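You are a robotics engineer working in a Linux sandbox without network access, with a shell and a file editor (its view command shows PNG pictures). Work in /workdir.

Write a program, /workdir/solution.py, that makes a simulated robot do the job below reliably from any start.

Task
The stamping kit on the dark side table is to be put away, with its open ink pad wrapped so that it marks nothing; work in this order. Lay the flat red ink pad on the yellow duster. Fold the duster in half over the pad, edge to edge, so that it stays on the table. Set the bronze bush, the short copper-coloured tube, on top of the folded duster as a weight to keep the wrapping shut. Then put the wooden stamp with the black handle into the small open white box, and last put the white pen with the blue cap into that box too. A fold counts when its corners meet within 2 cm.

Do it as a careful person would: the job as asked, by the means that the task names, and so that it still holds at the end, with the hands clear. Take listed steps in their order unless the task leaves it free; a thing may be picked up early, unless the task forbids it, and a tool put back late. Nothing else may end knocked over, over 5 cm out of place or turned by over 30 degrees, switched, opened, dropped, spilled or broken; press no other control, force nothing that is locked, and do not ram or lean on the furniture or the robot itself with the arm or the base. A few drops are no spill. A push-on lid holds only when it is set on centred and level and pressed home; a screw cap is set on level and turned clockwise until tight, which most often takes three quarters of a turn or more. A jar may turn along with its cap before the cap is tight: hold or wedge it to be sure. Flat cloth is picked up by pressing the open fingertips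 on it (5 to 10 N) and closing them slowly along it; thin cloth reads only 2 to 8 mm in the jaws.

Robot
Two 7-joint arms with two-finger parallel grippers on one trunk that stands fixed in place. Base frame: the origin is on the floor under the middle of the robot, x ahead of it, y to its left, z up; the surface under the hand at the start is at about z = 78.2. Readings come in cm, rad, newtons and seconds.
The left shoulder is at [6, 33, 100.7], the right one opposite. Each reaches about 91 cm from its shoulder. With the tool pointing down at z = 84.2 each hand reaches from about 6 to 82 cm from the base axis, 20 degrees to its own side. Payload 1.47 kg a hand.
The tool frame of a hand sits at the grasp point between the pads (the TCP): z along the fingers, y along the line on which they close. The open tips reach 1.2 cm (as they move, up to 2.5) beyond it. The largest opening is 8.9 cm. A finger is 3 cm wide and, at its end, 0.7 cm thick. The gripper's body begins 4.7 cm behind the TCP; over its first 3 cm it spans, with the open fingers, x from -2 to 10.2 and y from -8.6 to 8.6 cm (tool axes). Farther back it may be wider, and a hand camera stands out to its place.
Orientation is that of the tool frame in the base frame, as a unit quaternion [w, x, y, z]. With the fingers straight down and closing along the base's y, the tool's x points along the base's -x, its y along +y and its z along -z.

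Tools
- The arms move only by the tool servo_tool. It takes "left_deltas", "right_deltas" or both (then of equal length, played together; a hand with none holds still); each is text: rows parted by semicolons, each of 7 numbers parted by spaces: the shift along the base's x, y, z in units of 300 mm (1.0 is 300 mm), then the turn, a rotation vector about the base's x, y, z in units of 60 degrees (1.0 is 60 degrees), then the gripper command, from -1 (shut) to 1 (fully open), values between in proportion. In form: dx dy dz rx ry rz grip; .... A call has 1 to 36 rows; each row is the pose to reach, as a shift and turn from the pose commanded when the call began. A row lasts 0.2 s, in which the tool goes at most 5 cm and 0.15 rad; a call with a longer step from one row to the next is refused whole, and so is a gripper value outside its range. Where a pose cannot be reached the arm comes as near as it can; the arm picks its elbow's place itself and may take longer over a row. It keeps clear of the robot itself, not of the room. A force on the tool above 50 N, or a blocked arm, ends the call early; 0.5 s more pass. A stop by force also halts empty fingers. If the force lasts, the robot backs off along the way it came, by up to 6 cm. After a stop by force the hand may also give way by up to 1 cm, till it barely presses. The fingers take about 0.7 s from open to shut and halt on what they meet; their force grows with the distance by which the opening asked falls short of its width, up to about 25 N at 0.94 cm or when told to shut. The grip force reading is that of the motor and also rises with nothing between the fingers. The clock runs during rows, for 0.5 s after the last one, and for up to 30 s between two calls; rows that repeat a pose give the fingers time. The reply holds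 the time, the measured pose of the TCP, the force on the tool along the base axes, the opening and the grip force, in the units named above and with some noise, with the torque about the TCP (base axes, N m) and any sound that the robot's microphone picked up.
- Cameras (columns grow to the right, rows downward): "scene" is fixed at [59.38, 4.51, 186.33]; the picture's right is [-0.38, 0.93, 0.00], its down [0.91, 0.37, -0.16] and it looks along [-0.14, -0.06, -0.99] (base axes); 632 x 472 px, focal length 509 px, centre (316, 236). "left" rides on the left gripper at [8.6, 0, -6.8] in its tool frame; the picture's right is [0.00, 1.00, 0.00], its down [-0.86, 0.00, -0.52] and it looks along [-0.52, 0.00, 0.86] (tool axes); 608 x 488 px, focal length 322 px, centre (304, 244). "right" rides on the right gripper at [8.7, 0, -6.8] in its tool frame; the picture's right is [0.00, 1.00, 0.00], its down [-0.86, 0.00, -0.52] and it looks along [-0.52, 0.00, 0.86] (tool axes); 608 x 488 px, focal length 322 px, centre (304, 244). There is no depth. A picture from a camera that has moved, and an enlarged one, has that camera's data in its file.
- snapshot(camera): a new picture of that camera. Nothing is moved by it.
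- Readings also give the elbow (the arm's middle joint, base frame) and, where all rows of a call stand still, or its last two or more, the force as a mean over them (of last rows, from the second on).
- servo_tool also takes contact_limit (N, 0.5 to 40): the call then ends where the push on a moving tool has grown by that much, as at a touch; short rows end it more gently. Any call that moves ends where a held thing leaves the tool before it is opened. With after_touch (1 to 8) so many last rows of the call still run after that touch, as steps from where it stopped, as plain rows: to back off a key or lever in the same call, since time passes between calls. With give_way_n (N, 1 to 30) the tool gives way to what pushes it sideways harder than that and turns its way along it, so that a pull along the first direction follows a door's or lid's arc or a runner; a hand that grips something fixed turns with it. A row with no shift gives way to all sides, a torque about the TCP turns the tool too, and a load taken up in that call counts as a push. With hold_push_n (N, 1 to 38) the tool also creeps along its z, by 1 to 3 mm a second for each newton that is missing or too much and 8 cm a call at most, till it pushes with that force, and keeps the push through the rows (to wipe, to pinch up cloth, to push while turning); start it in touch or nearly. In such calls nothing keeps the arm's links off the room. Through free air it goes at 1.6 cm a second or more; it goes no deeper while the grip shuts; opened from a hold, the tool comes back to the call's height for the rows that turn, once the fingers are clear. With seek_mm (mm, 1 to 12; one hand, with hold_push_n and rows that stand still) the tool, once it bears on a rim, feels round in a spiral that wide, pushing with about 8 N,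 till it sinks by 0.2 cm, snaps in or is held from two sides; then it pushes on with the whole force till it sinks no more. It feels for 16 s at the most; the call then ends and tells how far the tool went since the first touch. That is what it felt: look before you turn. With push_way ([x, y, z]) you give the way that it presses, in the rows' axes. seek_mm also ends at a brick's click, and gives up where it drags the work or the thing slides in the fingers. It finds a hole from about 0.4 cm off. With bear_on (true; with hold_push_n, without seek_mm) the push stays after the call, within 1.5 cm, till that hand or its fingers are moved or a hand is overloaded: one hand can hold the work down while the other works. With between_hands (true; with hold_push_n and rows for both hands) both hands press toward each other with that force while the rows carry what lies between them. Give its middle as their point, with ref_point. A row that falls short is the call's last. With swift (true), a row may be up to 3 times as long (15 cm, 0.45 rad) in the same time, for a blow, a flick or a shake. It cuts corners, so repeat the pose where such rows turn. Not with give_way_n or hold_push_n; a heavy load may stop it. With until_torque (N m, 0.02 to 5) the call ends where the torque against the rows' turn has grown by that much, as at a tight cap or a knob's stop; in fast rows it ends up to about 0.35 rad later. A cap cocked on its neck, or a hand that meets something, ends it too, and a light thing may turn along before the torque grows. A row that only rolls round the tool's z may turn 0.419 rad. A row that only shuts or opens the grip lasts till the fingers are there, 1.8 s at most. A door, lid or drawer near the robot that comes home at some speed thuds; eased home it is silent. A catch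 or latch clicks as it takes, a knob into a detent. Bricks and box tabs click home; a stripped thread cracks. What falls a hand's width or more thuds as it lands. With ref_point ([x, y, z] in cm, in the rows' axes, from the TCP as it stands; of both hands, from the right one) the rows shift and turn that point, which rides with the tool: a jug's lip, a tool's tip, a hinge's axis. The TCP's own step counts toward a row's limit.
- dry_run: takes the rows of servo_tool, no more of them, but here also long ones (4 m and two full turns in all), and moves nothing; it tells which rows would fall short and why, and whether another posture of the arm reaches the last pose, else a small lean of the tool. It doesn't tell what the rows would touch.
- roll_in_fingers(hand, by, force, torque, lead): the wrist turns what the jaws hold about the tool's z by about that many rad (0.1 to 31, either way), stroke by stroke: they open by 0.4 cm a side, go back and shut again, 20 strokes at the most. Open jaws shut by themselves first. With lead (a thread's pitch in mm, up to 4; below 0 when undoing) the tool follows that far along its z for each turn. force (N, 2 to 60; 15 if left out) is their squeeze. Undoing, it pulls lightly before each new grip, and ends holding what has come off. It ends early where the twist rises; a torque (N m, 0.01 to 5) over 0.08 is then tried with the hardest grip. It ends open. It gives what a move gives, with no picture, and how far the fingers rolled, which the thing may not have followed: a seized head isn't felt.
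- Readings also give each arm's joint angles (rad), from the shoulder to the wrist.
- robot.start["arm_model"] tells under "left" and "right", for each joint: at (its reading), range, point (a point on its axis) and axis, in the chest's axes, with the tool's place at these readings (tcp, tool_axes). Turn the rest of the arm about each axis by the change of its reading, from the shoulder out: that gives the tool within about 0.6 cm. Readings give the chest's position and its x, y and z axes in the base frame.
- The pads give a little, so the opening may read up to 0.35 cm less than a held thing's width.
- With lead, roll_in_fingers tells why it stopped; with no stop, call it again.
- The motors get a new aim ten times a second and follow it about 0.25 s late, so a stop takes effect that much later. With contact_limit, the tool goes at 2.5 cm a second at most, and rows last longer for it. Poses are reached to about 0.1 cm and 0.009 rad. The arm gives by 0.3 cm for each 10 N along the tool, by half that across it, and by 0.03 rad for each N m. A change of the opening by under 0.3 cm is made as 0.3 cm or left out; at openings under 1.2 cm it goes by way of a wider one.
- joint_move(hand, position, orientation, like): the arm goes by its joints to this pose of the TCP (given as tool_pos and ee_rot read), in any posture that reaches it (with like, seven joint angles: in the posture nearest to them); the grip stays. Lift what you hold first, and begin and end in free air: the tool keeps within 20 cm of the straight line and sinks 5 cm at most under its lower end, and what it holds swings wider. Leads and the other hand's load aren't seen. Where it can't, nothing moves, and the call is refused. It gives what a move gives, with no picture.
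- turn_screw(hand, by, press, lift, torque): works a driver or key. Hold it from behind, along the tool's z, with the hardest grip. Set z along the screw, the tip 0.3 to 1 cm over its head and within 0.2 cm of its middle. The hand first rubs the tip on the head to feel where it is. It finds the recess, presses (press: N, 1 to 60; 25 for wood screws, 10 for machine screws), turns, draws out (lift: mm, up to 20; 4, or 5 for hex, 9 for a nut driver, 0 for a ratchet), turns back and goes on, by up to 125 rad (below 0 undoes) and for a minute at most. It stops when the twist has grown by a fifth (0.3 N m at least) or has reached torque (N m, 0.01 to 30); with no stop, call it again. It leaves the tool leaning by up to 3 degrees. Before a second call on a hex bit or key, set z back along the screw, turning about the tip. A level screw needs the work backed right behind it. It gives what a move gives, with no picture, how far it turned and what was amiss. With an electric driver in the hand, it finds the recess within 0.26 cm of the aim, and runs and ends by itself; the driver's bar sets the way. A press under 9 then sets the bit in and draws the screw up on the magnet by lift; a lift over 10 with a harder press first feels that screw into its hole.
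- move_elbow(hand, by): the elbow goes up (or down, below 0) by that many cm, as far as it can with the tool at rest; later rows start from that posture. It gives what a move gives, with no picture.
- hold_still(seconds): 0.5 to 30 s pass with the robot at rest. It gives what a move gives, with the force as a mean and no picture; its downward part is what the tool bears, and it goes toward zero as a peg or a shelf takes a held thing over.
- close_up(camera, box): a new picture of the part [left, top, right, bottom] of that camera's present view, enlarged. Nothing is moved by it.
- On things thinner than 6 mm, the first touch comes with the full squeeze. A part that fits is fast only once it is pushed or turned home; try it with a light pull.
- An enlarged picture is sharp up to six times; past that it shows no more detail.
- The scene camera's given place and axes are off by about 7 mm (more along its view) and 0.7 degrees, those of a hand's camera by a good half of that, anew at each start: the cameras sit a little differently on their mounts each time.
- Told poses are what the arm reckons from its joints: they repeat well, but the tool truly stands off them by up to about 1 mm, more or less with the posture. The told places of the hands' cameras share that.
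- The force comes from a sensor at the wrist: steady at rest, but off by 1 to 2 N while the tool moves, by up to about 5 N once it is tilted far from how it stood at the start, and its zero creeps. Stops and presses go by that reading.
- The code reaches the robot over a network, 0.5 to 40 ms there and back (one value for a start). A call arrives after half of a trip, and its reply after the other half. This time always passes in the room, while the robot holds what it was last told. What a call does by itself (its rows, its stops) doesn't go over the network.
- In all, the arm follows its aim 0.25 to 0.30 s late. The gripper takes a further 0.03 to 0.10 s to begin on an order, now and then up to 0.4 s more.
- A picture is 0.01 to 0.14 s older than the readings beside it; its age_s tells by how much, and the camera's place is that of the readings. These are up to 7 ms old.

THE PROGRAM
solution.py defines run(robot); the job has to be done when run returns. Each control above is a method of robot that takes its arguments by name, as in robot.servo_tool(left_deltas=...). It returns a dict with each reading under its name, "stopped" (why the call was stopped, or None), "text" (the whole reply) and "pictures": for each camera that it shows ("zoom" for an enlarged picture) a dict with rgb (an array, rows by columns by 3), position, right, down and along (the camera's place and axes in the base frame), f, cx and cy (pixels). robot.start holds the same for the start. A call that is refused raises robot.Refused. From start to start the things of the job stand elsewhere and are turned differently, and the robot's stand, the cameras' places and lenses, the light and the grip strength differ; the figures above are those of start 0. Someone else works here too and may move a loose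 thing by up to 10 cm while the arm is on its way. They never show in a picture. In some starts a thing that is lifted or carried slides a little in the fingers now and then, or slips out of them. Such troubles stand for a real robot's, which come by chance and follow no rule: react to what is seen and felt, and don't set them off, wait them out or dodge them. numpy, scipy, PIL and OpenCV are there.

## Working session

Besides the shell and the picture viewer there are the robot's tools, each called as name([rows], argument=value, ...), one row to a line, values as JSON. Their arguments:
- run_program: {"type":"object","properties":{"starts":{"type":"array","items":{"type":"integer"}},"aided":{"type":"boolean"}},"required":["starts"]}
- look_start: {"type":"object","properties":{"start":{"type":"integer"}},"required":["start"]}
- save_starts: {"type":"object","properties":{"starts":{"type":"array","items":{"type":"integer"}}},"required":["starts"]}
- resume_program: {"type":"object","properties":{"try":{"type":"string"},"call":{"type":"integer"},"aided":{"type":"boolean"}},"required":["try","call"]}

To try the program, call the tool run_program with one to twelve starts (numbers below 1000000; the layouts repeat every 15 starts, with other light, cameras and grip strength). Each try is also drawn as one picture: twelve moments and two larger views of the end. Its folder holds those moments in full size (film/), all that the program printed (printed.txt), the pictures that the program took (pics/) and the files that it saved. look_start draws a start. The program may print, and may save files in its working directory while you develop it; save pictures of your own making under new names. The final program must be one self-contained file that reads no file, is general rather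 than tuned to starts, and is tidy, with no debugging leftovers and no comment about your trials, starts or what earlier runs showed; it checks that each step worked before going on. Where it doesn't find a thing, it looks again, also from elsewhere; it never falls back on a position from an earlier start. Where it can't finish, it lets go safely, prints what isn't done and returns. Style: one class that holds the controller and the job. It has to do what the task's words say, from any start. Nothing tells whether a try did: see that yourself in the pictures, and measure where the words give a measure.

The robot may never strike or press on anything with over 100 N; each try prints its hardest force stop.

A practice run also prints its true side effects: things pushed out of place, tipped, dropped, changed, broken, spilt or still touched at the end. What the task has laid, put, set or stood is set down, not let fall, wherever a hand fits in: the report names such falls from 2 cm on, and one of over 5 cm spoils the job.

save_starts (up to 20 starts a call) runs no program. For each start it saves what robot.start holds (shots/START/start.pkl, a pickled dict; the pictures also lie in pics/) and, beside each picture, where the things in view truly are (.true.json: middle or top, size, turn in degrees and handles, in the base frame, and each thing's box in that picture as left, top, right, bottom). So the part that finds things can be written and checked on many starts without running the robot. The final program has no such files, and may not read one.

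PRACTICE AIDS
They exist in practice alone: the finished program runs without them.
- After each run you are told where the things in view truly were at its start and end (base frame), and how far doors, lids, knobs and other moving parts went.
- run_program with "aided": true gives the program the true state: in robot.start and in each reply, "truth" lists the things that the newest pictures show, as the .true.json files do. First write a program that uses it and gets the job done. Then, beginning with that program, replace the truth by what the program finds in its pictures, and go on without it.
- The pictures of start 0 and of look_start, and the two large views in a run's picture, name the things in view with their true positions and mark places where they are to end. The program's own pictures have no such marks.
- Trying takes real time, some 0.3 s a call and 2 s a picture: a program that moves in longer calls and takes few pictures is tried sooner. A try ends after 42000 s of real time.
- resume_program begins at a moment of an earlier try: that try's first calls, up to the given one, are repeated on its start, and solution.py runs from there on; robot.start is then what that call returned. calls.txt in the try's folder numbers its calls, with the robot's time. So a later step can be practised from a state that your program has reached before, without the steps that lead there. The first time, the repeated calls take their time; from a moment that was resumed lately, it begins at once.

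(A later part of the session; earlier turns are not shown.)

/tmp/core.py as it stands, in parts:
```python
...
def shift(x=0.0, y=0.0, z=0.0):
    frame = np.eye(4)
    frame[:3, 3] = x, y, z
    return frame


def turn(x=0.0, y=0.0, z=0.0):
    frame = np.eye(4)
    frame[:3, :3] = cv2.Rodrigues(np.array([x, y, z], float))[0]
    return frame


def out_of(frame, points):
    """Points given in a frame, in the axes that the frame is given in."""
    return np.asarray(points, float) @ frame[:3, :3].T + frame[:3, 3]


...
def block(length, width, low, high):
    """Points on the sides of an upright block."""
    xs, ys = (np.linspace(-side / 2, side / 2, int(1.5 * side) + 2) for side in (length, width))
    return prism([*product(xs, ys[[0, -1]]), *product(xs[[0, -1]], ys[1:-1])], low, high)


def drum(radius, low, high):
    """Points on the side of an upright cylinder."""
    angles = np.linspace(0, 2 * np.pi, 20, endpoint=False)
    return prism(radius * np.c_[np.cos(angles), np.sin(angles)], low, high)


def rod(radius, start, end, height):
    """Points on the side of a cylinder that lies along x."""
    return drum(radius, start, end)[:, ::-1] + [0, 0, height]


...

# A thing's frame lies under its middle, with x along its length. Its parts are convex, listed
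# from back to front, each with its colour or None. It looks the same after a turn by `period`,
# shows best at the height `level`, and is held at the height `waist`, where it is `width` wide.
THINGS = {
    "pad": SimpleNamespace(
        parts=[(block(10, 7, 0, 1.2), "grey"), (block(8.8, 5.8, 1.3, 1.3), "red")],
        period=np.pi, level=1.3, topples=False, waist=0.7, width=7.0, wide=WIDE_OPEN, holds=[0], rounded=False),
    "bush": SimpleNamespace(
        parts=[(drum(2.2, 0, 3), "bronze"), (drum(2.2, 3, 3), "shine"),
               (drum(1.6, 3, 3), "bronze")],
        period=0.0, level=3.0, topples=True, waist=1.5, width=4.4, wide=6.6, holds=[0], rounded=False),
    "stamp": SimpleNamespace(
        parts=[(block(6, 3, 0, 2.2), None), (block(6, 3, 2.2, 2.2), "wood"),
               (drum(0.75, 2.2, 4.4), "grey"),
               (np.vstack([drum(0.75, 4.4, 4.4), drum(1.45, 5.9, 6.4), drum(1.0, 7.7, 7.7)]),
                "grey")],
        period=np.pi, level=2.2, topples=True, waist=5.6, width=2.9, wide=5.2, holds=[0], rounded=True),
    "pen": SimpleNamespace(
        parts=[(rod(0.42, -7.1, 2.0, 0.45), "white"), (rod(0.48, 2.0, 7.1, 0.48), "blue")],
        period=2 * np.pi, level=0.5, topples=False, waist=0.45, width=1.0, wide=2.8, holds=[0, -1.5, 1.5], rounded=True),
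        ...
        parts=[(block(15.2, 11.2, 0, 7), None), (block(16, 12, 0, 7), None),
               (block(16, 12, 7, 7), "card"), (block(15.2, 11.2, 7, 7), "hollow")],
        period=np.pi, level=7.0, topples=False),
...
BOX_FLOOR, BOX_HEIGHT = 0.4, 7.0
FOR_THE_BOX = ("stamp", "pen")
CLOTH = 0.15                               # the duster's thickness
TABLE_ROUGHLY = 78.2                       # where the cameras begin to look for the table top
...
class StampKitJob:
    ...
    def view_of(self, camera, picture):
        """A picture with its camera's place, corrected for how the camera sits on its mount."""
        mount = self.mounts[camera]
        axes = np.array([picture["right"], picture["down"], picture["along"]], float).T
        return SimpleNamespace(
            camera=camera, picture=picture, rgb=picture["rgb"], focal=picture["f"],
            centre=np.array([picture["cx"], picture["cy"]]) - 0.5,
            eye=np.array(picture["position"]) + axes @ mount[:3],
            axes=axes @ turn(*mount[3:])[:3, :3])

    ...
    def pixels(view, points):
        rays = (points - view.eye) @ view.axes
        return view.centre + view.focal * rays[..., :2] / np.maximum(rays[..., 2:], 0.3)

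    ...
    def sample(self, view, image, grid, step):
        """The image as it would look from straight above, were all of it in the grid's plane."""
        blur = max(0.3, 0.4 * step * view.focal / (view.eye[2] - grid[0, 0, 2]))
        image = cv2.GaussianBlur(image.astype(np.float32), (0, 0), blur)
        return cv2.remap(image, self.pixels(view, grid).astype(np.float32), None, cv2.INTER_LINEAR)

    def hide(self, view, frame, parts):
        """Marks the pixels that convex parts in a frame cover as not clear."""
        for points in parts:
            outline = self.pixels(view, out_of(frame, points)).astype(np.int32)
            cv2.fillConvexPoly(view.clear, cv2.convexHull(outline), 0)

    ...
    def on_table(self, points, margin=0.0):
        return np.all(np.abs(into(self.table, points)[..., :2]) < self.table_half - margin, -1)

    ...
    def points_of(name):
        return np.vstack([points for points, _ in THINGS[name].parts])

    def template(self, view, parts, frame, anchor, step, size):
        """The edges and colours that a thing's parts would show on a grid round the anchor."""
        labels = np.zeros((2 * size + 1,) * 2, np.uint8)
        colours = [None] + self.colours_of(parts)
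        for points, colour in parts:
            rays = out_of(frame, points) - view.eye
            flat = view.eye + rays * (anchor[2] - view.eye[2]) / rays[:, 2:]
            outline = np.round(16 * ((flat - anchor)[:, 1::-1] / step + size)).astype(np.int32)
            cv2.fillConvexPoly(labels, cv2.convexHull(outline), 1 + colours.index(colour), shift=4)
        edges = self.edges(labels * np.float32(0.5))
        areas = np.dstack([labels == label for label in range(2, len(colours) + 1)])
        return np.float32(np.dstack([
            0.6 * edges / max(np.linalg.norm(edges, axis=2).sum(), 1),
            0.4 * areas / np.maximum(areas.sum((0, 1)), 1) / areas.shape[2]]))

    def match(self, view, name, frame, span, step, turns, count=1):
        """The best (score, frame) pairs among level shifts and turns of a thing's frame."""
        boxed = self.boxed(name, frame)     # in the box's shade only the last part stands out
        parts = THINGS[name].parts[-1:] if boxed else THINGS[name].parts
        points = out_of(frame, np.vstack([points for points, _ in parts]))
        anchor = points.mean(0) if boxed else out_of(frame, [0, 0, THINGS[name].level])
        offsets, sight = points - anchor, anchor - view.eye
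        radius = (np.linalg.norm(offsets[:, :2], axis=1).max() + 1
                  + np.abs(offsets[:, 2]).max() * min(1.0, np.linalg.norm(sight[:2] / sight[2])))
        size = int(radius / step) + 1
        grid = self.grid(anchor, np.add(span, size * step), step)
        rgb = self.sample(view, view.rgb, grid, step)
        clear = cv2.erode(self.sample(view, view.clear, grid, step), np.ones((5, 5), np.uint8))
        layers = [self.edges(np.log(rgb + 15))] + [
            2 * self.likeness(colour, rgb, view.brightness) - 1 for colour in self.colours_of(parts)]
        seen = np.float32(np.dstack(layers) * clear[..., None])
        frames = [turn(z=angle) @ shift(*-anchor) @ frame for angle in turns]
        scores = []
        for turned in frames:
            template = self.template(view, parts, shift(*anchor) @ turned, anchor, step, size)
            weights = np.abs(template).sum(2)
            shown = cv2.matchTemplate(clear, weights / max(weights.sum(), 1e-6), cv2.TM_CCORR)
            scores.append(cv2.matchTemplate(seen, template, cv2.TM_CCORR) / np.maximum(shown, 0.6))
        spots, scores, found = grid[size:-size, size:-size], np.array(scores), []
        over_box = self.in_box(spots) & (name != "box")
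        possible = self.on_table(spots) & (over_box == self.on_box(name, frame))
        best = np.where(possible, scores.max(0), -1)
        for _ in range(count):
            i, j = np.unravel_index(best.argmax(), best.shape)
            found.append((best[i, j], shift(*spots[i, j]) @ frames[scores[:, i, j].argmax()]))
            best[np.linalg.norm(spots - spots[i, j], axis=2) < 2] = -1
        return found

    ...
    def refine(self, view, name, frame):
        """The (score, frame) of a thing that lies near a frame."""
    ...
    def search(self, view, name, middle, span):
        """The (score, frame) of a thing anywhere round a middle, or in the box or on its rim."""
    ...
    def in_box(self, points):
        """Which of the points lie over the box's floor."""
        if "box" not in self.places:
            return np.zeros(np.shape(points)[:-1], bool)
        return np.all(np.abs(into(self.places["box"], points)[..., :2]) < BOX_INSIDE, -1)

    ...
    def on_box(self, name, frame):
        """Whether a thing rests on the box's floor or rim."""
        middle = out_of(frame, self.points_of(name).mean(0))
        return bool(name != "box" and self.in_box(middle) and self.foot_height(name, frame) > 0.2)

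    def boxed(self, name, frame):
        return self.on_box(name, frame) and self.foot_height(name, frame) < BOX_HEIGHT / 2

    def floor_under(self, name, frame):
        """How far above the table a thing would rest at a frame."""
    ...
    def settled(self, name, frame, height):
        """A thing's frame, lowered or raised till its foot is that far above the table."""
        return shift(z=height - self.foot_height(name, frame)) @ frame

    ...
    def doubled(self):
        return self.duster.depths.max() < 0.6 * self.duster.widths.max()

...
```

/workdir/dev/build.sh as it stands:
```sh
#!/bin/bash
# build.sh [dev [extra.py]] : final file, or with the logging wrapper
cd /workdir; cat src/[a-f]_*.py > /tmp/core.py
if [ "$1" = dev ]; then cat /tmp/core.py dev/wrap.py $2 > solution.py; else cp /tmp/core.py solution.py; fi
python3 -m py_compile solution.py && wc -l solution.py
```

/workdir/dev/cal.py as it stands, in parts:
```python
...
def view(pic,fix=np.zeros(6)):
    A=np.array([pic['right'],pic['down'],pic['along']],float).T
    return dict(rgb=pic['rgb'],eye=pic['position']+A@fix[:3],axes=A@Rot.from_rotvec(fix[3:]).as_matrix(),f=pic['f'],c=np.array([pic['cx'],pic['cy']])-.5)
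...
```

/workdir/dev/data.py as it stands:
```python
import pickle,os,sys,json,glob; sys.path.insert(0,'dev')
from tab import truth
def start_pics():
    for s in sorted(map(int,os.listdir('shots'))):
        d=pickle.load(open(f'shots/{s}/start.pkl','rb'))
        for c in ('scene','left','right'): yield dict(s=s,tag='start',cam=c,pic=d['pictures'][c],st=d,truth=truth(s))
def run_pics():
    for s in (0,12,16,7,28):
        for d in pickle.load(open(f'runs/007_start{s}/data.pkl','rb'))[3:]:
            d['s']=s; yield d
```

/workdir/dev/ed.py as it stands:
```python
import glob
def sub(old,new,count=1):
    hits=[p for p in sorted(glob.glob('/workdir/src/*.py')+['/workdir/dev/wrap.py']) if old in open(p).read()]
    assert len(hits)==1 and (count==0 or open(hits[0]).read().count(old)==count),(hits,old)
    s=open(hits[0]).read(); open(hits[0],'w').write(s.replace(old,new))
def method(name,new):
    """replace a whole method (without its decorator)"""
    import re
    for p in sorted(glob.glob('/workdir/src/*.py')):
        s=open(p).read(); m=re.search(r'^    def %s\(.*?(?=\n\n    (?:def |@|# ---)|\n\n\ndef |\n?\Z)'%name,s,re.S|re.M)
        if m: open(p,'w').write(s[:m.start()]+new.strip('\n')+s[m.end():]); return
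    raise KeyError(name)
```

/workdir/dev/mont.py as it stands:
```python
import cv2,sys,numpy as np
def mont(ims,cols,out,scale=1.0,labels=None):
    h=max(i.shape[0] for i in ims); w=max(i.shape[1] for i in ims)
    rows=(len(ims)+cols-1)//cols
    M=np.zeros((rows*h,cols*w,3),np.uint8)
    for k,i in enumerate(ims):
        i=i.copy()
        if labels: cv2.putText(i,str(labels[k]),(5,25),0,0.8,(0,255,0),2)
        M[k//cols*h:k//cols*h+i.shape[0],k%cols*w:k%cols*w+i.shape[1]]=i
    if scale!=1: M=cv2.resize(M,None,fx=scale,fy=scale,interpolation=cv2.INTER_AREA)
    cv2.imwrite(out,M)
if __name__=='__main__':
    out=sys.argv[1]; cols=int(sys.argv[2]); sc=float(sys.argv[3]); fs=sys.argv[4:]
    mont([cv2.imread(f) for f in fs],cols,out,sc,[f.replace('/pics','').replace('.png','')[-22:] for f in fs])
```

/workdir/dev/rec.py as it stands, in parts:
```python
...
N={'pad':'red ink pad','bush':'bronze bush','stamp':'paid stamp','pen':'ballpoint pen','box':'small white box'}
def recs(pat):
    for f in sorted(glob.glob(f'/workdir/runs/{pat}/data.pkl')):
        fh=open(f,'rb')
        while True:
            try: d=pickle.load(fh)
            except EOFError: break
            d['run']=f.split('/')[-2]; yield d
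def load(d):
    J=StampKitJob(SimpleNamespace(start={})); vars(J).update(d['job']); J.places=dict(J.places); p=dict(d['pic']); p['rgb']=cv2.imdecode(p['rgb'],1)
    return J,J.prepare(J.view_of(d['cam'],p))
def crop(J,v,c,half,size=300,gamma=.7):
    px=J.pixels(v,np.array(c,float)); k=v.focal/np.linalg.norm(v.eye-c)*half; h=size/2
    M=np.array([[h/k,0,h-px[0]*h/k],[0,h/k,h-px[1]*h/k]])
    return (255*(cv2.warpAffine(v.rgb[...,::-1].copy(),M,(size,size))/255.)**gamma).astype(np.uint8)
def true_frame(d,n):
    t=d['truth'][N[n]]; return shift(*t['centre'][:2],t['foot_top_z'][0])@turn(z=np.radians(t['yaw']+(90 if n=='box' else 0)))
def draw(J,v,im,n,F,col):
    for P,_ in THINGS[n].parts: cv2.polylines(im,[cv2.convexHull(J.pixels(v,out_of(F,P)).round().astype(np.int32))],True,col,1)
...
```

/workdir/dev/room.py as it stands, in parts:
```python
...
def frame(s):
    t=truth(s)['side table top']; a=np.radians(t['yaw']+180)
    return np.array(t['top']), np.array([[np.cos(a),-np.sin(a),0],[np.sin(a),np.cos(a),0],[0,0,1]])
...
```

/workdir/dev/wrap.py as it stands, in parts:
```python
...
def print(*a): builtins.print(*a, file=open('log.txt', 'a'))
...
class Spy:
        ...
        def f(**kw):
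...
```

View /tmp/m.png

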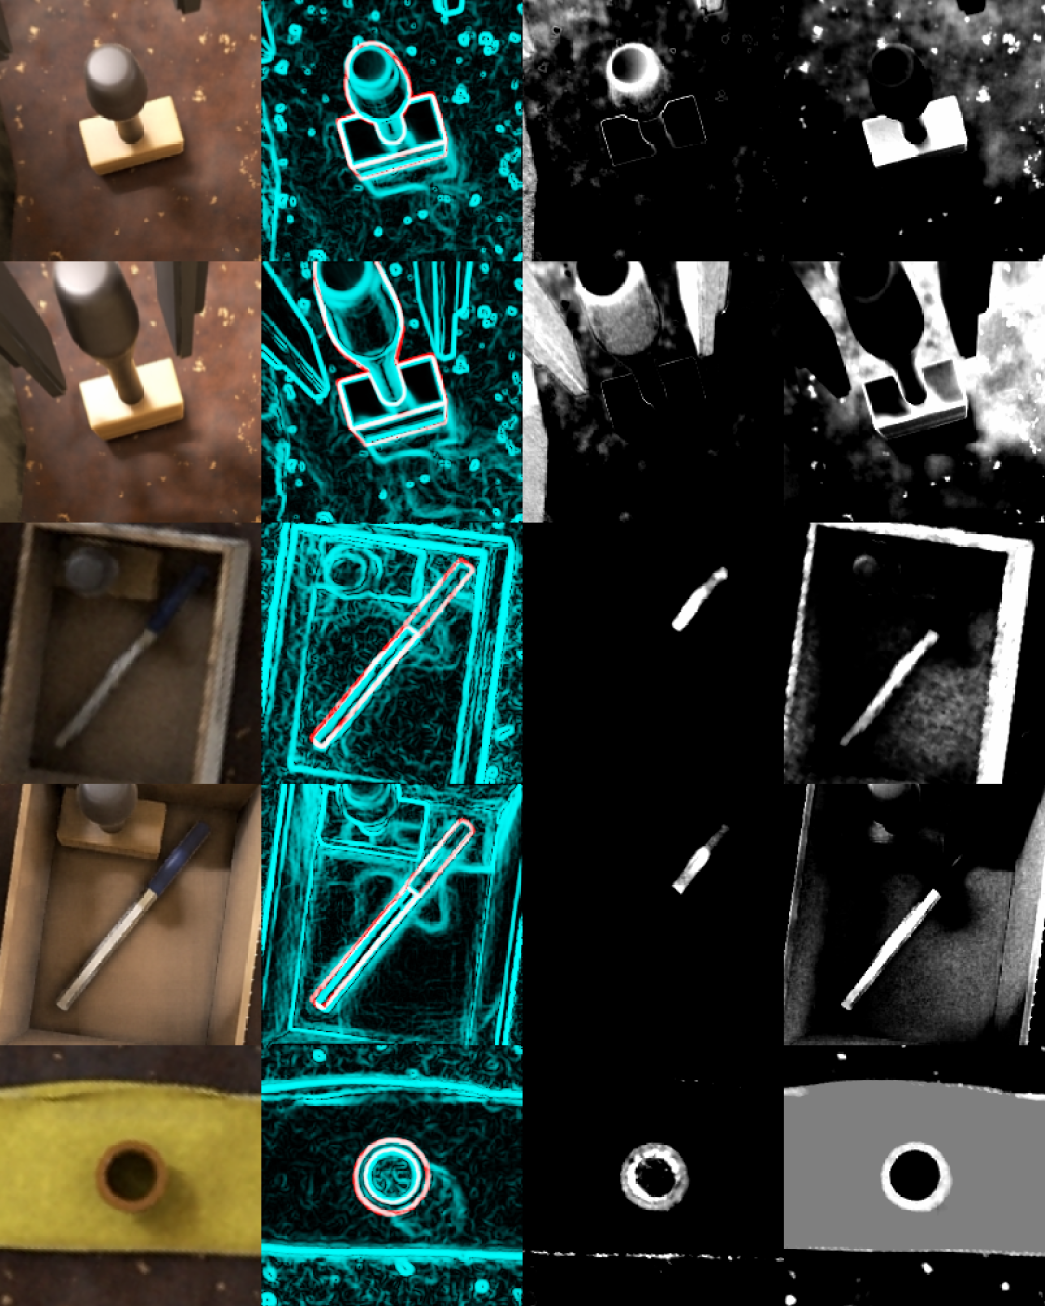

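```bash
cd /workdir && cat dev/tfind.py dev/tbite.py dev/tsee.py; python3 dev/tbite.py '011*'; ls runs/*/data.pkl | wc -l; du -sh runs
```

```text
# offline: refine at truth and blind search in recorded pictures
from rec import *
import time,collections
R=collections.defaultdict(list); seen=Counter()
for d in recs(sys.argv[1]):
    if 'pen' not in d['job']['places'] or d['job']['load']: continue
    J,v=load(d)
    for n in sys.argv[2].split(','):
        T=true_frame(d,n); px=J.pixels(v,T[:3,3]+[0,0,2]).astype(int)
        if not(30<px[0]<570 and 30<px[1]<440 and v.clear[px[1],px[0]]): continue
        k=(n,d['cam']=='scene',round(J.floor_under(n,T),1)); seen[d['run'],k]+=1
        if seen[d['run'],k]>1: continue
        t=time.time(); sc,F=J.search(v,n,J.table[:3,3],J.table_half+8); t=time.time()-t
        R[k].append(f"{J.refine(v,n,T)[0]:.2f}/{sc:.2f}:{np.linalg.norm(F[:3,3]-T[:3,3]):.1f}{'T' if F[2,2]<.7 else ''}")
        if n in FOR_THE_BOX and k[2]!=.4 and k[1]:
            fs=max(J.refine(v,n,J.match(v,n,J.settled(n,J.places['box']@turn(x=a),h),13,.3,np.arange(0,6.3,.3))[0][1])[0]-.08*(a>0) for a in (0,1.5708) for h in (.4,7)); R[n,'false in box'].append(f'{fs:.2f} ({t:.1f}s)')
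for k in sorted(R,key=str): print(k,*R[k])
from rec import *
import re
for run in sorted(glob.glob('runs/'+sys.argv[1])):
    run=run[5:]; D=list(recs(run)); log=open(f'runs/{run}/log.txt').read()
    for m in re.finditer(r'STEP (\d+) \S+ fold',log):
      H=[d for d in D if d['n']>int(m[1])]; E=next((d for d in H if d['cam']=='scene'),None)
      if E is None: continue
      H=[d for d in H if d['n']<E['n']]; C1=np.array(E['truth']['yellow duster']['own_corners'])
      for d in H[:2]:
        J,v=load(d); h=d['cam']; P,_=J.patch_of(v,'yellow',.06); C=np.array(d['truth']['yellow duster']['own_corners'])[0 if h=='left' else 3]
        L=into(J.duster.frame,P)-into(J.duster.frame,C); L[:,1]*=-SIDE[h]
        e=np.array([L[abs(L[:,1]-y)<.2,0].max() for y in (.5,1,1.5,2,3,4,5)])
        g=(C1[0]-C1[1] if h=='left' else C1[3]-C1[2])@J.duster.frame[:3,:3]
        print(run,h[0],'edge',e,'w',H[-1]['job']['state'][h+'_grip_width'],'end',g.round(1),np.linalg.norm(g).round(2))
from data import *
import time, numpy as np, itertools
src=open('src/a_head.py').read()+open('src/c_see.py').read()+'''
    def opening(s,h): return s.state[h+'_grip_width']
    def tool(s,h):
        w,x,y,z=s.state[h+'_ee_rot']; return shift(*s.state[h+'_tool_pos'])@turn(*Rotation.from_quat([x,y,z,w]).as_rotvec())
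    @staticmethod
    def corners(blocks): return np.array([list(product(*b)) for b in blocks])
    def hand_blocks(s,w):
        tip=np.interp(w,[0,3,5,7,8.9],[2.45,2.45,2.23,1.83,1.2]); j=w/2
        return np.array([[(-1.6,1.6),(j,j+.7),(tip-2.2,tip)],[(-1.6,1.6),(j,j+1.3),(tip-4.8,tip-2.2)],[(-1.8,1.8),(j,j+2.4),(tip-6,tip-4.8)],[(-2,2),(j,j+3.6),(tip-7.3,tip-6)]])
'''
exec(src)
N={'pad':'red ink pad','bush':'bronze bush','stamp':'paid stamp','pen':'ballpoint pen','box':'small white box'}
def job(d):
    J=StampKitJob(); J.mounts={c:np.zeros(6) for c in CAMERAS}; J.places={}; J.state=d['st']; t=d['truth']['side table top']; J.top=t['top'][2]
    J.table=shift(*t['top'])@turn(z=np.radians(t['yaw']+180))@shift(-3,-1); J.table_half=np.array([27,41.]); return J
def err(n,F,T):
    t=T[N[n]]; a=(np.degrees(heading(F[:3,0]))-t['yaw']+(90 if n=='box' else 0)+90)%180-90
    return np.linalg.norm(F[:2,3]-t['centre'][:2]), 0 if n=='bush' else a
if __name__=='__main__':
  np.set_printoptions(precision=2,suppress=True,linewidth=200)
  if sys.argv[1]=='scene':
    R={n:[] for n in N}; TB=[]; t=time.time()
    for d in start_pics():
        if d['cam']!='scene': continue
        J=job(d); T0=J.table; v=J.prepare(J.view_of('scene',d['pic'])); J.measure_table(v); D=np.linalg.inv(T0)@J.table
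        TB.append([*(D[:2,3]+[-3,-1]-J.table_half),*(D[:2,3]+[-3,-1]+J.table_half),np.degrees(heading(D[:3,0]))])
        for n in N:
            sc,F=J.search(v,n,J.table[:3,3],J.table_half+3); e=err(n,F,d['truth']); R[n].append([sc,e[0],abs(e[1])])
            if e[0]>2.5 or abs(e[1])>8 or sc<.5 or F[2,2]<.9: print(d['s'],n,round(sc,2),np.round(e,1),F[2,2].round())
    print(time.time()-t); print(np.percentile(TB,[0,50,100],axis=0))
    for n in N: print(n,*np.percentile(R[n],[0,10,50,100],axis=0).T)
  else:
    C={}
    for d in run_pics():
        J=job(d); s=d['s']
        if s not in C:
            D=pickle.load(open(f'runs/007_start{s}/data.pkl','rb')); sh=[(x['cam'],x['pic']) for x in D if x['tag'] in('start','cal1','cal2')]; Z=J.top
            J.calibrate(sh,3.6); J.calibrate(sh,1.0,Z); C[s]=J.mounts; print('\n',s,end=' ')
        J.mounts=C[s]
        if d['tag']=='park': ns=list(N)
        elif d['tag'].startswith('over'): ns=[n for n in N if N[n]==d['tag'][5:]]
        else: continue
        v=J.prepare(J.view_of(d['cam'],d['pic']))
        for n in ns:
            sc,F=J.search(v,n,np.array(d['truth'][N[n]]['centre'])+[5,5,0],13); e=err(n,F,d['truth']); print(f"{d['cam'][0]}:{n} {sc:.2f} {e[0]:.2f} {e[1]:.0f}{'T' if F[2,2]<.9 else ''} |",end=' ')
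011_start10 l edge [ 0.05  0.03 -0.01 -0.02 -0.03 -0.04  0.  ] w 0.24 end [-0.1 -0.2  0.9] 0.93
011_start10 r edge [ 0.1   0.05 -0.01 -0.06 -0.17 -0.19 -0.2 ] w 0.24 end [0.2 0.3 1. ] 1.06
011_start11 l edge [0.24 0.2  0.21 0.18 0.21 0.25 0.29] w 0.24 end [0.2 0.  0.9] 0.92
011_start11 r edge [-0.02 -0.1  -0.17 -0.25 -0.35 -0.39 -0.43] w 0.24 end [-0.   0.5  0.9] 1.03
011_start12 l edge [0.06 0.02 0.04 0.02 0.06 0.1  0.12] w 0.26 end [-0.2 -0.2  0.9] 0.94
011_start12 r edge [ 0.01 -0.07 -0.11 -0.19 -0.31 -0.41 -0.43] w 0.23 end [0.  0.3 0.9] 0.95
011_start2 l edge [-0.02 -0.02 -0.03 -0.06 -0.06 -0.02 -0.  ] w 0.23 end [0.  0.  0.9] 0.9
011_start2 r edge [-0.1  -0.16 -0.18 -0.24 -0.38 -0.45 -0.47] w 0.23 end [0.1 0.7 1.7] 1.85
011_start4 l edge [0.25 0.17 0.19 0.15 0.14 0.17 0.21] w 0.23 end [-0.  -0.1  0.9] 0.91
011_start4 r edge [-0.02 -0.06 -0.13 -0.21 -0.31 -0.35 -0.36] w 0.23 end [0.1 0.4 0.9] 0.99
011_start7 l edge [ 0.05  0.03  0.01 -0.    0.02  0.04  0.06] w 0.29 end [ 0.1 -0.2  1. ] 1.02
011_start7 r edge [ 0.02 -0.07 -0.12 -0.17 -0.29 -0.32 -0.34] w 0.26 end [0.2 0.3 0.9] 0.97
25
1.1G	runs
```

```bash
cd /workdir && cat > dev/comp.py <<'E'
# contrast statistics of parts at true places
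from rec import *
import collections
CH={'R':(1,0,0),'G':(0,1,0),'B':(0,0,1),'R-G':(1,-1,0),'G-B':(0,1,-1),'R-B':(1,0,-1)}
PARTS={'pad':[0,1],'bush':[0,1,2],'stamp':[1,2,3],'pen':[0,1],'box':[2,3]}
def labels(J,v,parts,F,anchor,step,size):
    L=np.zeros((2*size+1,)*2,np.uint8)
    for k,(P,_) in enumerate(parts):
        rays=out_of(F,P)-v.eye; flat=v.eye+rays*(anchor[2]-v.eye[2])/rays[:,2:]
        cv2.fillConvexPoly(L,cv2.convexHull(np.round(16*((flat-anchor)[:,1::-1]/step+size)).astype(np.int32)),k+1,shift=4)
    return L
R=collections.defaultdict(list); seen=set(); out=[]
for d in recs(sys.argv[1]):
    if 'pen' not in d['job']['places']: continue
    J=None
    for n in N:
        t=d['truth'].get(N[n])
        if t is None or (d['job']['load'] and d['job']['load'].name==n): continue
        key=(d['run'],n,tuple(np.round(t['centre'])),tuple(np.round(np.array(d['pic']['position'])/3)))
        if key in seen or (d['cam']=='scene' and d['job']['load']): continue
        if J is None: J,v=load(d)
        if n=='pad' and (J.doubled() or d['truth']['yellow duster']['top_z']>J.top+.8): continue
        T=true_frame(d,n); T=J.settled(n,T,J.floor_under(n,T)); px=J.pixels(v,out_of(T,J.points_of(n))).astype(int)
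        ok=(px[:,0]>0)&(px[:,1]>0)&(px[:,0]<v.rgb.shape[1])&(px[:,1]<v.rgb.shape[0])
        sight=T[:3,3]-v.eye
        if ok.mean()<.9 or v.clear[px[ok,1],px[ok,0]].mean()<.8 or np.linalg.norm(sight[:2])>-1.0*sight[2]: continue
        seen.add(key); F=max((J.match(v,n,T@turn(z=a),.3,.08,[0])[0] for a in ((0,np.pi) if n=='pen' else (0,))),key=lambda f:f[0])[1]
        out.append((d,n,F)); anchor=out_of(F,[0,0,THINGS[n].level]); step=.1; size=130
        grid=J.grid(anchor,size*step-1e-6,step); rgb=np.log(J.sample(v,v.rgb,grid,step)+15); C=J.sample(v,v.clear,grid,step)>.99; L=labels(J,v,THINGS[n].parts,F,anchor,step,size)
        for p in PARTS[n]:
            m=L==p+1; ring=(cv2.dilate(m.astype(np.uint8),np.ones((13,13),np.uint8))>0)&~m
            if n=='stamp': ring&=(L!=1)&((L<3)|(p==1))
            if n=='box': ring&=L!=2
            row=[]
            for c in CH.values():
                x=rgb@c; a,b=x[m&C],x[ring&C]; dm=a.mean()-b.mean(); row.append([dm,dm/np.sqrt(dm**2+2*(a.var()+b.var())+.01)])
            R[n,p,d['cam']=='scene',round(J.floor_under(n,T),1)].append(row)
pickle.dump(out,open('/tmp/pos.pkl','wb'))
for k in sorted(R):
    A=np.nan_to_num(np.array(R[k])); print(k,len(A),' | '.join(f"{c} {np.median(A[:,i,0]):.2f} [{A[:,i,1].min():.2f} {np.median(A[:,i,1]):.2f} {A[:,i,1].max():.2f}]" for i,c in enumerate(CH)).replace('0.','.'))
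E
time python3 dev/comp.py '0[01][19]*' 2>&1 | grep -v -i warn
```

```text
  x=rgb@c; a,b=x[m&C],x[ring&C]; dm=a.mean()-b.mean(); row.append([dm,dm/np.sqrt(dm**2+2*(a.var()+b.var())+.01)])
  ret = ret.dtype.type(ret / rcount)
  x=rgb@c; a,b=x[m&C],x[ring&C]; dm=a.mean()-b.mean(); row.append([dm,dm/np.sqrt(dm**2+2*(a.var()+b.var())+.01)])
  arrmean = um.true_divide(arrmean, div, out=arrmean,
  ret = ret.dtype.type(ret / rcount)
('box', 2, False, 0.0) 29 R .52 [.37 .61 .71] | G .56 [.37 .59 .71] | B .55 [.37 .57 .69] | R-G -.03 [-.44 -.17 .04] | G-B .00 [-.17 .01 .21] | R-B -.03 [-.32 -.12 .08]
('box', 2, True, 0.0) 14 R .72 [.61 .69 .72] | G .77 [.61 .70 .73] | B .80 [.61 .71 .75] | R-G -.05 [-.51 -.32 -.25] | G-B -.04 [-.30 -.18 -.10] | R-B -.09 [-.49 -.34 -.21]
('box', 3, False, 0.0) 29 R -.20 [-.37 -.22 .07] | G -.21 [-.41 -.21 .05] | B -.24 [-.41 -.25 .05] | R-G .03 [-.09 .20 .36] | G-B .03 [-.14 .15 .44] | R-B .05 [-.13 .26 .46]
('box', 3, True, 0.0) 14 R -.14 [-.35 -.15 -.04] | G -.16 [-.37 -.17 -.06] | B -.25 [-.41 -.23 -.13] | R-G .03 [.16 .19 .33] | G-B .08 [.31 .44 .46] | R-B .11 [.31 .43 .48]
('bush', 0, False, 0.0) 29 R -.28 [-.49 -.34 .14] | G -.47 [-.60 -.47 -.15] | B -.77 [-.78 -.66 -.48] | R-G .21 [.46 .67 .77] | G-B .27 [.33 .57 .80] | R-B .46 [.39 .67 .82]
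('bush', 0, False, 1.6) 13 R -.09 [-.42 -.27 .19] | G -.29 [-.59 -.49 .24] | B -.68 [-.76 -.68 .21] | R-G .18 [-.26 .55 .66] | G-B .37 [.15 .77 .83] | R-B .56 [-.20 .74 .81]
('bush', 0, True, 0.0) 12 R -.40 [-.45 -.32 -.23] | G -.58 [-.54 -.42 -.37] | B -.72 [-.66 -.59 -.53] | R-G .18 [.54 .64 .72] | G-B .14 [.20 .35 .49] | R-B .35 [.47 .59 .76]
('bush', 0, True, 1.6) 12 R -.17 [-.56 -.39 .03] | G -.24 [-.58 -.42 .05] | B -.51 [-.73 -.62 .01] | R-G .08 [-.08 .34 .40] | G-B .27 [.11 .68 .74] | R-B .35 [.03 .72 .81]
('bush', 1, False, 0.0) 29 R .90 [.42 .82 .89] | G .99 [.29 .79 .88] | B 1.07 [-.04 .68 .82] | R-G -.20 [-.85 -.50 .51] | G-B .08 [-.67 .20 .74] | R-B -.11 [-.76 -.17 .71]
('bush', 1, False, 1.6) 13 R .30 [.20 .45 .54] | G .22 [-.05 .29 .40] | B .28 [.10 .29 .40] | R-G .08 [.05 .26 .65] | G-B -.07 [-.61 -.12 -.02] | R-B .03 [-.30 .05 .18]
('bush', 1, True, 0.0) 12 R 1.23 [.78 .83 .87] | G 1.33 [.76 .83 .86] | B 1.08 [.68 .81 .84] | R-G -.05 [-.63 -.19 .13] | G-B .17 [.10 .45 .77] | R-B .12 [-.49 .23 .65]
('bush', 1, True, 1.6) 12 R .33 [.24 .38 .46] | G .20 [.10 .22 .35] | B .35 [.25 .38 .54] | R-G .09 [.24 .37 .65] | G-B -.17 [-.60 -.54 -.42] | R-B -.09 [-.34 -.26 .10]
('bush', 2, False, 0.0) 29 R -1.19 [-.91 -.84 -.78] | G -1.26 [-.91 -.86 -.76] | B -1.56 [-.91 -.87 -.71] | R-G .31 [-.33 .71 .85] | G-B .03 [-.53 .08 .87] | R-B .30 [-.49 .52 .88]
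('bush', 2, False, 1.6) 13 R -.71 [-.89 -.84 -.79] | G -.74 [-.89 -.85 -.82] | B -.95 [-.90 -.87 -.85] | R-G .10 [-.20 .37 .63] | G-B .22 [.49 .54 .70] | R-B .31 [.29 .55 .65]
('bush', 2, True, 0.0) 12 R -1.58 [-.86 -.82 -.78] | G -1.64 [-.86 -.84 -.79] | B -1.38 [-.87 -.84 -.81] | R-G .02 [-.39 .05 .76] | G-B -.24 [-.78 -.50 -.28] | R-B -.20 [-.73 -.32 .69]
('bush', 2, True, 1.6) 12 R -1.04 [-.94 -.88 -.86] | G -1.02 [-.92 -.90 -.88] | B -1.09 [-.91 -.89 -.87] | R-G .02 [-.26 .08 .22] | G-B .03 [-.12 .12 .63] | R-B .05 [-.07 .14 .56]
('pad', 0, False, 0.0) 25 R -.05 [-.26 -.07 -.01] | G .36 [.29 .60 .66] | B .41 [.32 .58 .65] | R-G -.39 [-.66 -.64 -.58] | G-B -.05 [-.34 -.29 -.13] | R-B -.44 [-.78 -.73 -.64]
('pad', 0, True, 0.0) 15 R -.01 [-.08 -.01 .14] | G .31 [.38 .52 .77] | B .37 [.40 .55 .74] | R-G -.32 [-.60 -.57 -.51] | G-B -.05 [-.37 -.30 -.18] | R-B -.37 [-.72 -.69 -.61]
('pad', 0, True, 0.1) 12 R -.34 [-.74 -.72 -.69] | G -.09 [-.18 -.14 -.07] | B .13 [.22 .33 .49] | R-G -.24 [-.52 -.45 -.42] | G-B -.23 [-.43 -.32 -.30] | R-B -.48 [-.84 -.77 -.73]
('pad', 1, False, 0.0) 25 R .57 [.60 .80 .87] | G -.22 [-.59 -.37 -.23] | B -.16 [-.52 -.24 -.07] | R-G .79 [.93 .95 .96] | G-B -.06 [-.50 -.42 -.33] | R-B .72 [.90 .93 .95]
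('pad', 1, True, 0.0) 15 R .48 [.71 .81 .85] | G -.27 [-.75 -.56 -.38] | B -.24 [-.71 -.50 -.26] | R-G .75 [.93 .94 .95] | G-B -.04 [-.36 -.29 -.24] | R-B .71 [.92 .93 .95]
('pad', 1, True, 0.1) 12 R .28 [.69 .72 .79] | G -.43 [-.85 -.83 -.78] | B -.21 [-.70 -.58 -.37] | R-G .72 [.93 .94 .95] | G-B -.23 [-.68 -.62 -.52] | R-B .50 [.79 .82 .85]
('pen', 0, False, 0.0) 47 R .93 [.77 .91 .94] | G 1.11 [.80 .92 .94] | B 1.17 [.77 .91 .93] | R-G -.16 [-.81 -.73 -.60] | G-B -.07 [-.58 -.35 -.16] | R-B -.23 [-.78 -.64 -.45]
('pen', 0, False, 0.4) 3 R .46 [.59 .61 .65] | G .58 [.65 .67 .70] | B .71 [.68 .70 .73] | R-G -.12 [-.66 -.65 -.64] | G-B -.13 [-.55 -.55 -.55] | R-B -.25 [-.67 -.66 -.66]
('pen', 0, True, 0.0) 18 R 1.06 [.90 .92 .94] | G 1.19 [.90 .92 .94] | B 1.26 [.88 .90 .92] | R-G -.15 [-.76 -.70 -.61] | G-B -.06 [-.42 -.30 -.20] | R-B -.21 [-.69 -.57 -.50]
('pen', 0, True, 0.4) 6 R .48 [.31 .56 .68] | G .58 [.36 .60 .73] | B .70 [.39 .61 .75] | R-G -.10 [-.60 -.59 -.45] | G-B -.12 [-.52 -.48 -.32] | R-B -.21 [-.63 -.58 -.43]
('pen', 1, False, 0.0) 47 R .22 [-.12 .37 .58] | G .49 [.33 .63 .78] | B .92 [.68 .83 .87] | R-G -.31 [-.89 -.87 -.75] | G-B -.42 [-.92 -.86 -.72] | R-B -.74 [-.93 -.89 -.80]
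('pen', 1, False, 0.4) 3 R -.19 [-.34 -.34 -.32] | G -.02 [-.05 -.03 -.01] | B .40 [.46 .51 .52] | R-G -.18 [-.77 -.76 -.74] | G-B -.41 [-.88 -.88 -.87] | R-B -.59 [-.88 -.88 -.87]
('pen', 1, True, 0.0) 18 R .13 [.12 .25 .41] | G .41 [.48 .58 .67] | B .82 [.74 .78 .83] | R-G -.26 [-.85 -.83 -.80] | G-B -.38 [-.87 -.84 -.77] | R-B -.64 [-.89 -.87 -.82]
('pen', 1, True, 0.4) 6 R -.31 [-.80 -.51 -.24] | G -.11 [-.66 -.20 .04] | B .30 [.22 .48 .51] | R-G -.19 [-.82 -.77 -.70] | G-B -.43 [-.91 -.87 -.84] | R-B -.62 [-.91 -.87 -.85]
('stamp', 1, False, 0.0) 30 R .80 [.73 .86 .88] | G .91 [.74 .85 .89] | B .81 [.61 .79 .84] | R-G -.07 [-.76 -.43 -.08] | G-B .11 [-.30 .49 .78] | R-B .05 [-.62 .17 .68]
('stamp', 1, False, 0.4) 22 R .39 [-.16 .41 .68] | G .38 [-.21 .39 .64] | B .36 [-.32 .33 .54] | R-G .03 [-.40 .15 .47] | G-B .08 [-.38 .27 .77] | R-B .10 [-.42 .24 .77]
('stamp', 1, True, 0.0) 12 R .91 [.81 .86 .88] | G .96 [.79 .84 .88] | B .89 [.72 .79 .83] | R-G -.05 [-.48 -.32 -.17] | G-B .07 [.14 .37 .58] | R-B .03 [-.14 .10 .36]
('stamp', 1, True, 0.4) 10 R .14 [.00 .19 .35] | G .13 [-.01 .16 .32] | B .03 [-.10 .04 .21] | R-G .02 [.05 .13 .23] | G-B .09 [.14 .34 .48] | R-B .11 [.13 .29 .44]
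('stamp', 2, False, 0.0) 30 R -.75 [-.86 -.79 -.71] | G -.80 [-.85 -.78 -.69] | B -.79 [-.83 -.76 -.68] | R-G .04 [.01 .32 .64] | G-B .00 [-.65 .01 .62] | R-B .05 [-.53 .22 .67]
('stamp', 2, False, 0.4) 22 R -.38 [-.73 -.48 .16] | G -.38 [-.68 -.47 .18] | B -.33 [-.64 -.40 .22] | R-G .00 [-.34 .04 .43] | G-B -.00 [-.64 -.01 .59] | R-B .00 [-.69 .03 .60]
('stamp', 2, True, 0.0) 12 R -.73 [-.88 -.82 .00] | G -.76 [-.88 -.81 .00] | B -.80 [-.87 -.80 .00] | R-G .04 [.00 .31 .55] | G-B .04 [.00 .26 .60] | R-B .07 [.00 .36 .65]
('stamp', 2, True, 0.4) 10 R .00 [-.57 .00 .31] | G .00 [-.55 .00 .47] | B .00 [-.50 .00 .71] | R-G -.01 [-.60 -.09 .00] | G-B -.02 [-.73 -.16 .00] | R-B -.03 [-.81 -.18 .00]
('stamp', 3, False, 0.0) 30 R -.29 [-.84 -.39 -.10] | G -.22 [-.79 -.29 .09] | B -.21 [-.78 -.24 .25] | R-G -.07 [-.71 -.42 -.13] | G-B -.05 [-.55 -.29 .17] | R-B -.11 [-.78 -.47 .03]
('stamp', 3, False, 0.4) 22 R .02 [-.66 .03 .55] | G .09 [-.57 .14 .61] | B .20 [-.34 .30 .75] | R-G -.11 [-.73 -.63 -.43] | G-B -.20 [-.82 -.73 -.39] | R-B -.31 [-.86 -.78 -.50]
('stamp', 3, True, 0.0) 12 R -.31 [-.45 -.31 -.21] | G -.23 [-.34 -.24 -.11] | B -.15 [-.25 -.14 -.06] | R-G -.06 [-.59 -.36 -.28] | G-B -.07 [-.55 -.33 -.15] | R-B -.14 [-.66 -.48 -.26]
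('stamp', 3, True, 0.4) 10 R .15 [-.41 .25 .52] | G .27 [-.23 .38 .64] | B .46 [.06 .55 .77] | R-G -.11 [-.74 -.65 -.52] | G-B -.19 [-.79 -.72 -.60] | R-B -.30 [-.83 -.79 -.65]
real	0m12.784s
user	0m12.490s
sys	0m0.512s
```

```bash
cd /workdir && cp -r src src_011 && cat > /tmp/e.py <<'E'
import sys; sys.path.insert(0,'dev')
from ed import *
sub('''# A thing's frame lies under its middle, with x along its length. Its parts are convex, listed
# from back to front, each with its colour or None. It looks the same after a turn by `period`,
# shows best at the height `level`, and is held at the height `waist`, where it is `width` wide.
THINGS = {
    "pad": SimpleNamespace(
        parts=[(block(10, 7, 0, 1.2), "grey"), (block(8.8, 5.8, 1.3, 1.3), "red")],''','''# The ways in which a part stands out from what is round it: weights of log red, green and blue.
LIGHTER, WHITER, DARKER, REDDER, BLUER = (1, 0, 0), (0, 0, 1), (0, -1, 0), (1, -1, 0), (-1, 0, 1)

# A thing's frame lies under its middle, with x along its length. Its parts are convex, listed
# from back to front, each with its contrast or None. It looks the same after a turn by `period`,
# shows best at the height `level`, and is held at the height `waist`, where it is `width` wide.
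THINGS = {
    "pad": SimpleNamespace(
        parts=[(block(10, 7, 0, 1.2), BLUER), (block(8.8, 5.8, 1.3, 1.3), REDDER)],''')
sub('''        parts=[(drum(2.2, 0, 3), "bronze"), (drum(2.2, 3, 3), "shine"),
               (drum(1.6, 3, 3), "bronze")],''','''        parts=[(drum(2.2, 0, 3), None), (drum(2.2, 3, 3), LIGHTER), (drum(1.6, 3, 3), DARKER)],''')
sub('''        parts=[(block(6, 3, 0, 2.2), None), (block(6, 3, 2.2, 2.2), "wood"),
               (drum(0.75, 2.2, 4.4), "grey"),
               (np.vstack([drum(0.75, 4.4, 4.4), drum(1.45, 5.9, 6.4), drum(1.0, 7.7, 7.7)]),
                "grey")],''','''        parts=[(block(6, 3, 0, 2.2), None), (block(6, 3, 2.2, 2.2), LIGHTER),
               (drum(0.75, 2.2, 4.4), None),
               (np.vstack([drum(0.75, 4.4, 4.4), drum(1.45, 5.9, 6.4), drum(1, 7.7, 7.7)]), BLUER)],''')
sub('''(rod(0.42, -7.1, 2.0, 0.45), "white"), (rod(0.48, 2.0, 7.1, 0.48), "blue")]''','''(rod(0.42, -7.1, 2.0, 0.45), WHITER), (rod(0.48, 2.0, 7.1, 0.48), BLUER)]''')
sub('''(block(16, 12, 7, 7), "card"), (block(15.2, 11.2, 7, 7), "hollow")]''','''(block(16, 12, 7, 7), LIGHTER), (block(15.2, 11.2, 7, 7), None)]''')
sub('''    @staticmethod
    def colours_of(parts):
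        return sorted({colour for _, colour in parts if colour})

''','')
method('template','''
    @staticmethod
    def template(view, parts, frame, anchor, step, size):
        """Which part of a thing, counted from 1, would show in each cell of a grid."""
        labels = np.zeros((2 * size + 1,) * 2, np.uint8)
        for label, (points, _) in enumerate(parts, 1):
            rays = out_of(frame, points) - view.eye
            flat = view.eye + rays * (anchor[2] - view.eye[2]) / rays[:, 2:]
            outline = np.round(16 * ((flat - anchor)[:, 1::-1] / step + size)).astype(np.int32)
            cv2.fillConvexPoly(labels, cv2.convexHull(outline), label, shift=4)
        return labels

    @staticmethod
    def weighed(image, weights):
        """The image's weighted mean under each placing of the weights."""
        weights = weights / max(np.linalg.norm(np.atleast_3d(weights), axis=2).sum(), 1)
        return cv2.matchTemplate(np.float32(image), np.float32(weights), cv2.TM_CCORR)

    def contrast(self, image, clear, inside, step):
        """How clearly an area is above the band round it, from -1 to 1, for each placing."""
        band = cv2.dilate(np.uint8(inside), None, iterations=round(0.6 / step)) - inside
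        means, variance = [], 0.005
        for area in (inside, band):
            shown, total, squares = (self.weighed(clear * image ** n, area) for n in range(3))
            means.append(total / np.maximum(shown, 0.01))
            variance += np.where(shown > 0.2, squares / np.maximum(shown, 0.01) - means[-1] ** 2, 1e4)
        rise = means[0] - means[1]
        return rise / np.sqrt(rise ** 2 + 2 * np.abs(variance))

    def agreement(self, seen, parts, labels):
        """How well each placing of a template fits, half by its edges and half by its contrasts."""
        outline = self.edges(np.float32(labels))
        shown = self.weighed(seen.clear, np.linalg.norm(outline, axis=2))
        contrasts = [self.contrast(seen.colour @ np.float32(way), seen.clear, labels == label, seen.step)
                     for label, (_, way) in enumerate(parts, 1) if way]
        return (self.weighed(seen.edges, outline) + shown * np.mean(contrasts, axis=0)
                ) / (2 * np.maximum(shown, 0.6))
''')
method('match','''
    def match(self, view, name, frame, span, step, turns, count=1):
        """The best (score, frame) pairs among level shifts and turns of a thing's frame."""
        parts = THINGS[name].parts
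        anchor = out_of(frame, [0, 0, THINGS[name].level])
        if name == "stamp" and self.boxed(name, frame) and KNOB:     # its wood fades in the box's shade
            parts, anchor = parts[-1:], out_of(frame, [0, 0, THINGS[name].waist])
        offsets = out_of(frame, np.vstack([points for points, _ in parts])) - anchor
        sight = anchor - view.eye
        radius = (np.linalg.norm(offsets[:, :2], axis=1).max() + 1
                  + np.abs(offsets[:, 2]).max() * min(1.0, np.linalg.norm(sight[:2] / sight[2])))
        size = int(radius / step) + 1
        grid = self.grid(anchor, np.add(span, size * step), step)
        colour = np.log((self.sample(view, view.rgb, grid, step) + 15) / 80)
        clear = cv2.erode(self.sample(view, view.clear, grid, step), None, iterations=2)
        seen = SimpleNamespace(colour=colour, clear=clear, step=step,
                               edges=self.edges(colour) * clear[..., None])
        frames = [turn(z=angle) @ shift(*-anchor) @ frame for angle in turns]
        scores = np.array([
            self.agreement(seen, parts, self.template(view, parts, shift(*anchor) @ turned, anchor, step, size))
            for turned in frames])
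        spots, found = grid[size:-size, size:-size], []
        over_box = self.in_box(spots) & (name != "box")
        possible = self.on_table(spots) & (over_box == self.on_box(name, frame))
        best = np.where(possible, scores.max(0), -1)
        for _ in range(count):
            i, j = np.unravel_index(best.argmax(), best.shape)
            found.append((best[i, j], shift(*spots[i, j]) @ frames[scores[:, i, j].argmax()]))
            best[np.linalg.norm(spots - spots[i, j], axis=2) < 2] = -1
        return found
''')
sub('FOR_THE_BOX = ("stamp", "pen")','FOR_THE_BOX = ("stamp", "pen")\nKNOB = 0')
E
python3 /tmp/e.py; dev/build.sh dev; cat > dev/tpos.py <<'E'
# scores at the true places (/tmp/pos.pkl from comp.py), and best false score with the thing painted out
from rec import *
import core,collections,time
from multiprocessing import Pool
cv2.setNumThreads(1)
P=pickle.load(open('/tmp/pos.pkl','rb')); names=sys.argv[1].split(','); every=int(sys.argv[2]); core.KNOB=len(sys.argv)>3
def f(k):
    d,n,F=P[k]; J,v=load(d); key=(n,d['cam']=='scene',round(J.floor_under(n,F),1)); sc,G=J.refine(v,n,F); neg=None
    if every and k%every==0:
        t=time.time(); s2,G2=J.search(v,n,J.table[:3,3],J.table_half+8); t=time.time()-t
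        J.hide(v,F,[J.points_of(n)*[1.15,1.15,1]]); fs,FF=J.search(v,n,J.table[:3,3],J.table_half+8); neg=(fs,FF,s2,G2,t)
    return key,k,sc,np.linalg.norm(G[:2,3]-d['truth'][N[n]]['centre'][:2]),neg
R=collections.defaultdict(list)
with Pool(2) as p:
    for r in p.map(f,[k for k in range(len(P)) if P[k][1] in names],1): R[r[0]].append(r[1:])
bad=[]
for key in sorted(R):
    A=R[key]; ng=[a for a in A if a[3]]
    print(key,len(A),'true',np.percentile([a[1] for a in A],[0,10,50,100]),'err %.2f'%max(a[2] for a in A),'false',*[f"{a[3][0]:.2f}{'T'*int(a[3][1][2,2]<.7)}{'!'*int(np.linalg.norm(a[3][3][:3,3]-P[a[0]][2][:3,3])>1)}" for a in ng],'t %.1f'%np.mean([a[3][4] for a in ng] or 0))
    bad+=[(a[3][0],a[0],a[3][1]) for a in ng]
ims=[];lab=[]
for fs,k,FF in sorted(bad,key=lambda b:-b[0])[:12]:
    d,n,F=P[k]; J,v=load(d); v.rgb=v.rgb.copy(); draw(J,v,v.rgb,n,FF,(0,255,0)); ims.append(crop(J,v,FF[:3,3],12)); lab.append(f'{n} {fs:.2f} #{k}')
if ims: mont(ims,4,'/tmp/m.png',1,lab)
E
time python3 dev/tpos.py pad,bush,stamp,pen,box 0;  python3 dev/tpos.py stamp 0 knob
```

```text
1336 solution.py
('box', False, 0.0) 29 true [0.39 0.45 0.6  0.74] err 0.29 false t 0.0
('box', True, 0.0) 14 true [0.59 0.61 0.66 0.71] err 0.18 false t 0.0
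('bush', False, 0.0) 29 true [0.64 0.77 0.83 0.85] err 0.25 false t 0.0
('bush', False, 1.6) 13 true [0.59 0.59 0.66 0.72] err 0.36 false t 0.0
('bush', True, 0.0) 12 true [0.81 0.81 0.82 0.85] err 0.32 false t 0.0
('bush', True, 1.6) 12 true [0.62 0.62 0.65 0.69] err 0.11 false t 0.0
('pad', False, 0.0) 25 true [0.67 0.7  0.76 0.81] err 0.23 false t 0.0
('pad', True, 0.0) 15 true [0.71 0.71 0.73 0.76] err 0.25 false t 0.0
('pad', True, 0.1) 12 true [0.75 0.75 0.77 0.85] err 0.11 false t 0.0
('pen', False, 0.0) 47 true [0.82 0.84 0.88 0.9 ] err 0.33 false t 0.0
('pen', False, 0.4) 3 true [0.73 0.73 0.74 0.74] err 0.18 false t 0.0
('pen', True, 0.0) 18 true [0.82 0.84 0.86 0.88] err 0.29 false t 0.0
('pen', True, 0.4) 6 true [0.61 0.65 0.72 0.75] err 0.33 false t 0.0
('stamp', False, 0.0) 30 true [0.52 0.55 0.61 0.7 ] err 0.18 false t 0.0
('stamp', False, 0.4) 22 true [0.31 0.32 0.51 0.69] err 1.12 false t 0.0
('stamp', True, 0.0) 12 true [0.6  0.63 0.67 0.75] err 0.25 false t 0.0
('stamp', True, 0.4) 10 true [0.37 0.38 0.46 0.57] err 0.24 false t 0.0
('stamp', False, 0.0) 30 true [0.52 0.55 0.61 0.7 ] err 0.18 false t 0.0
('stamp', False, 0.4) 22 true [0.44 0.51 0.63 0.78] err 0.68 false t 0.0
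('stamp', True, 0.0) 12 true [0.6  0.63 0.67 0.75] err 0.25 false t 0.0
('stamp', True, 0.4) 10 true [0.56 0.57 0.62 0.72] err 0.43 false t 0.0
real	0m22.240s
user	0m42.940s
sys	0m0.915s
```

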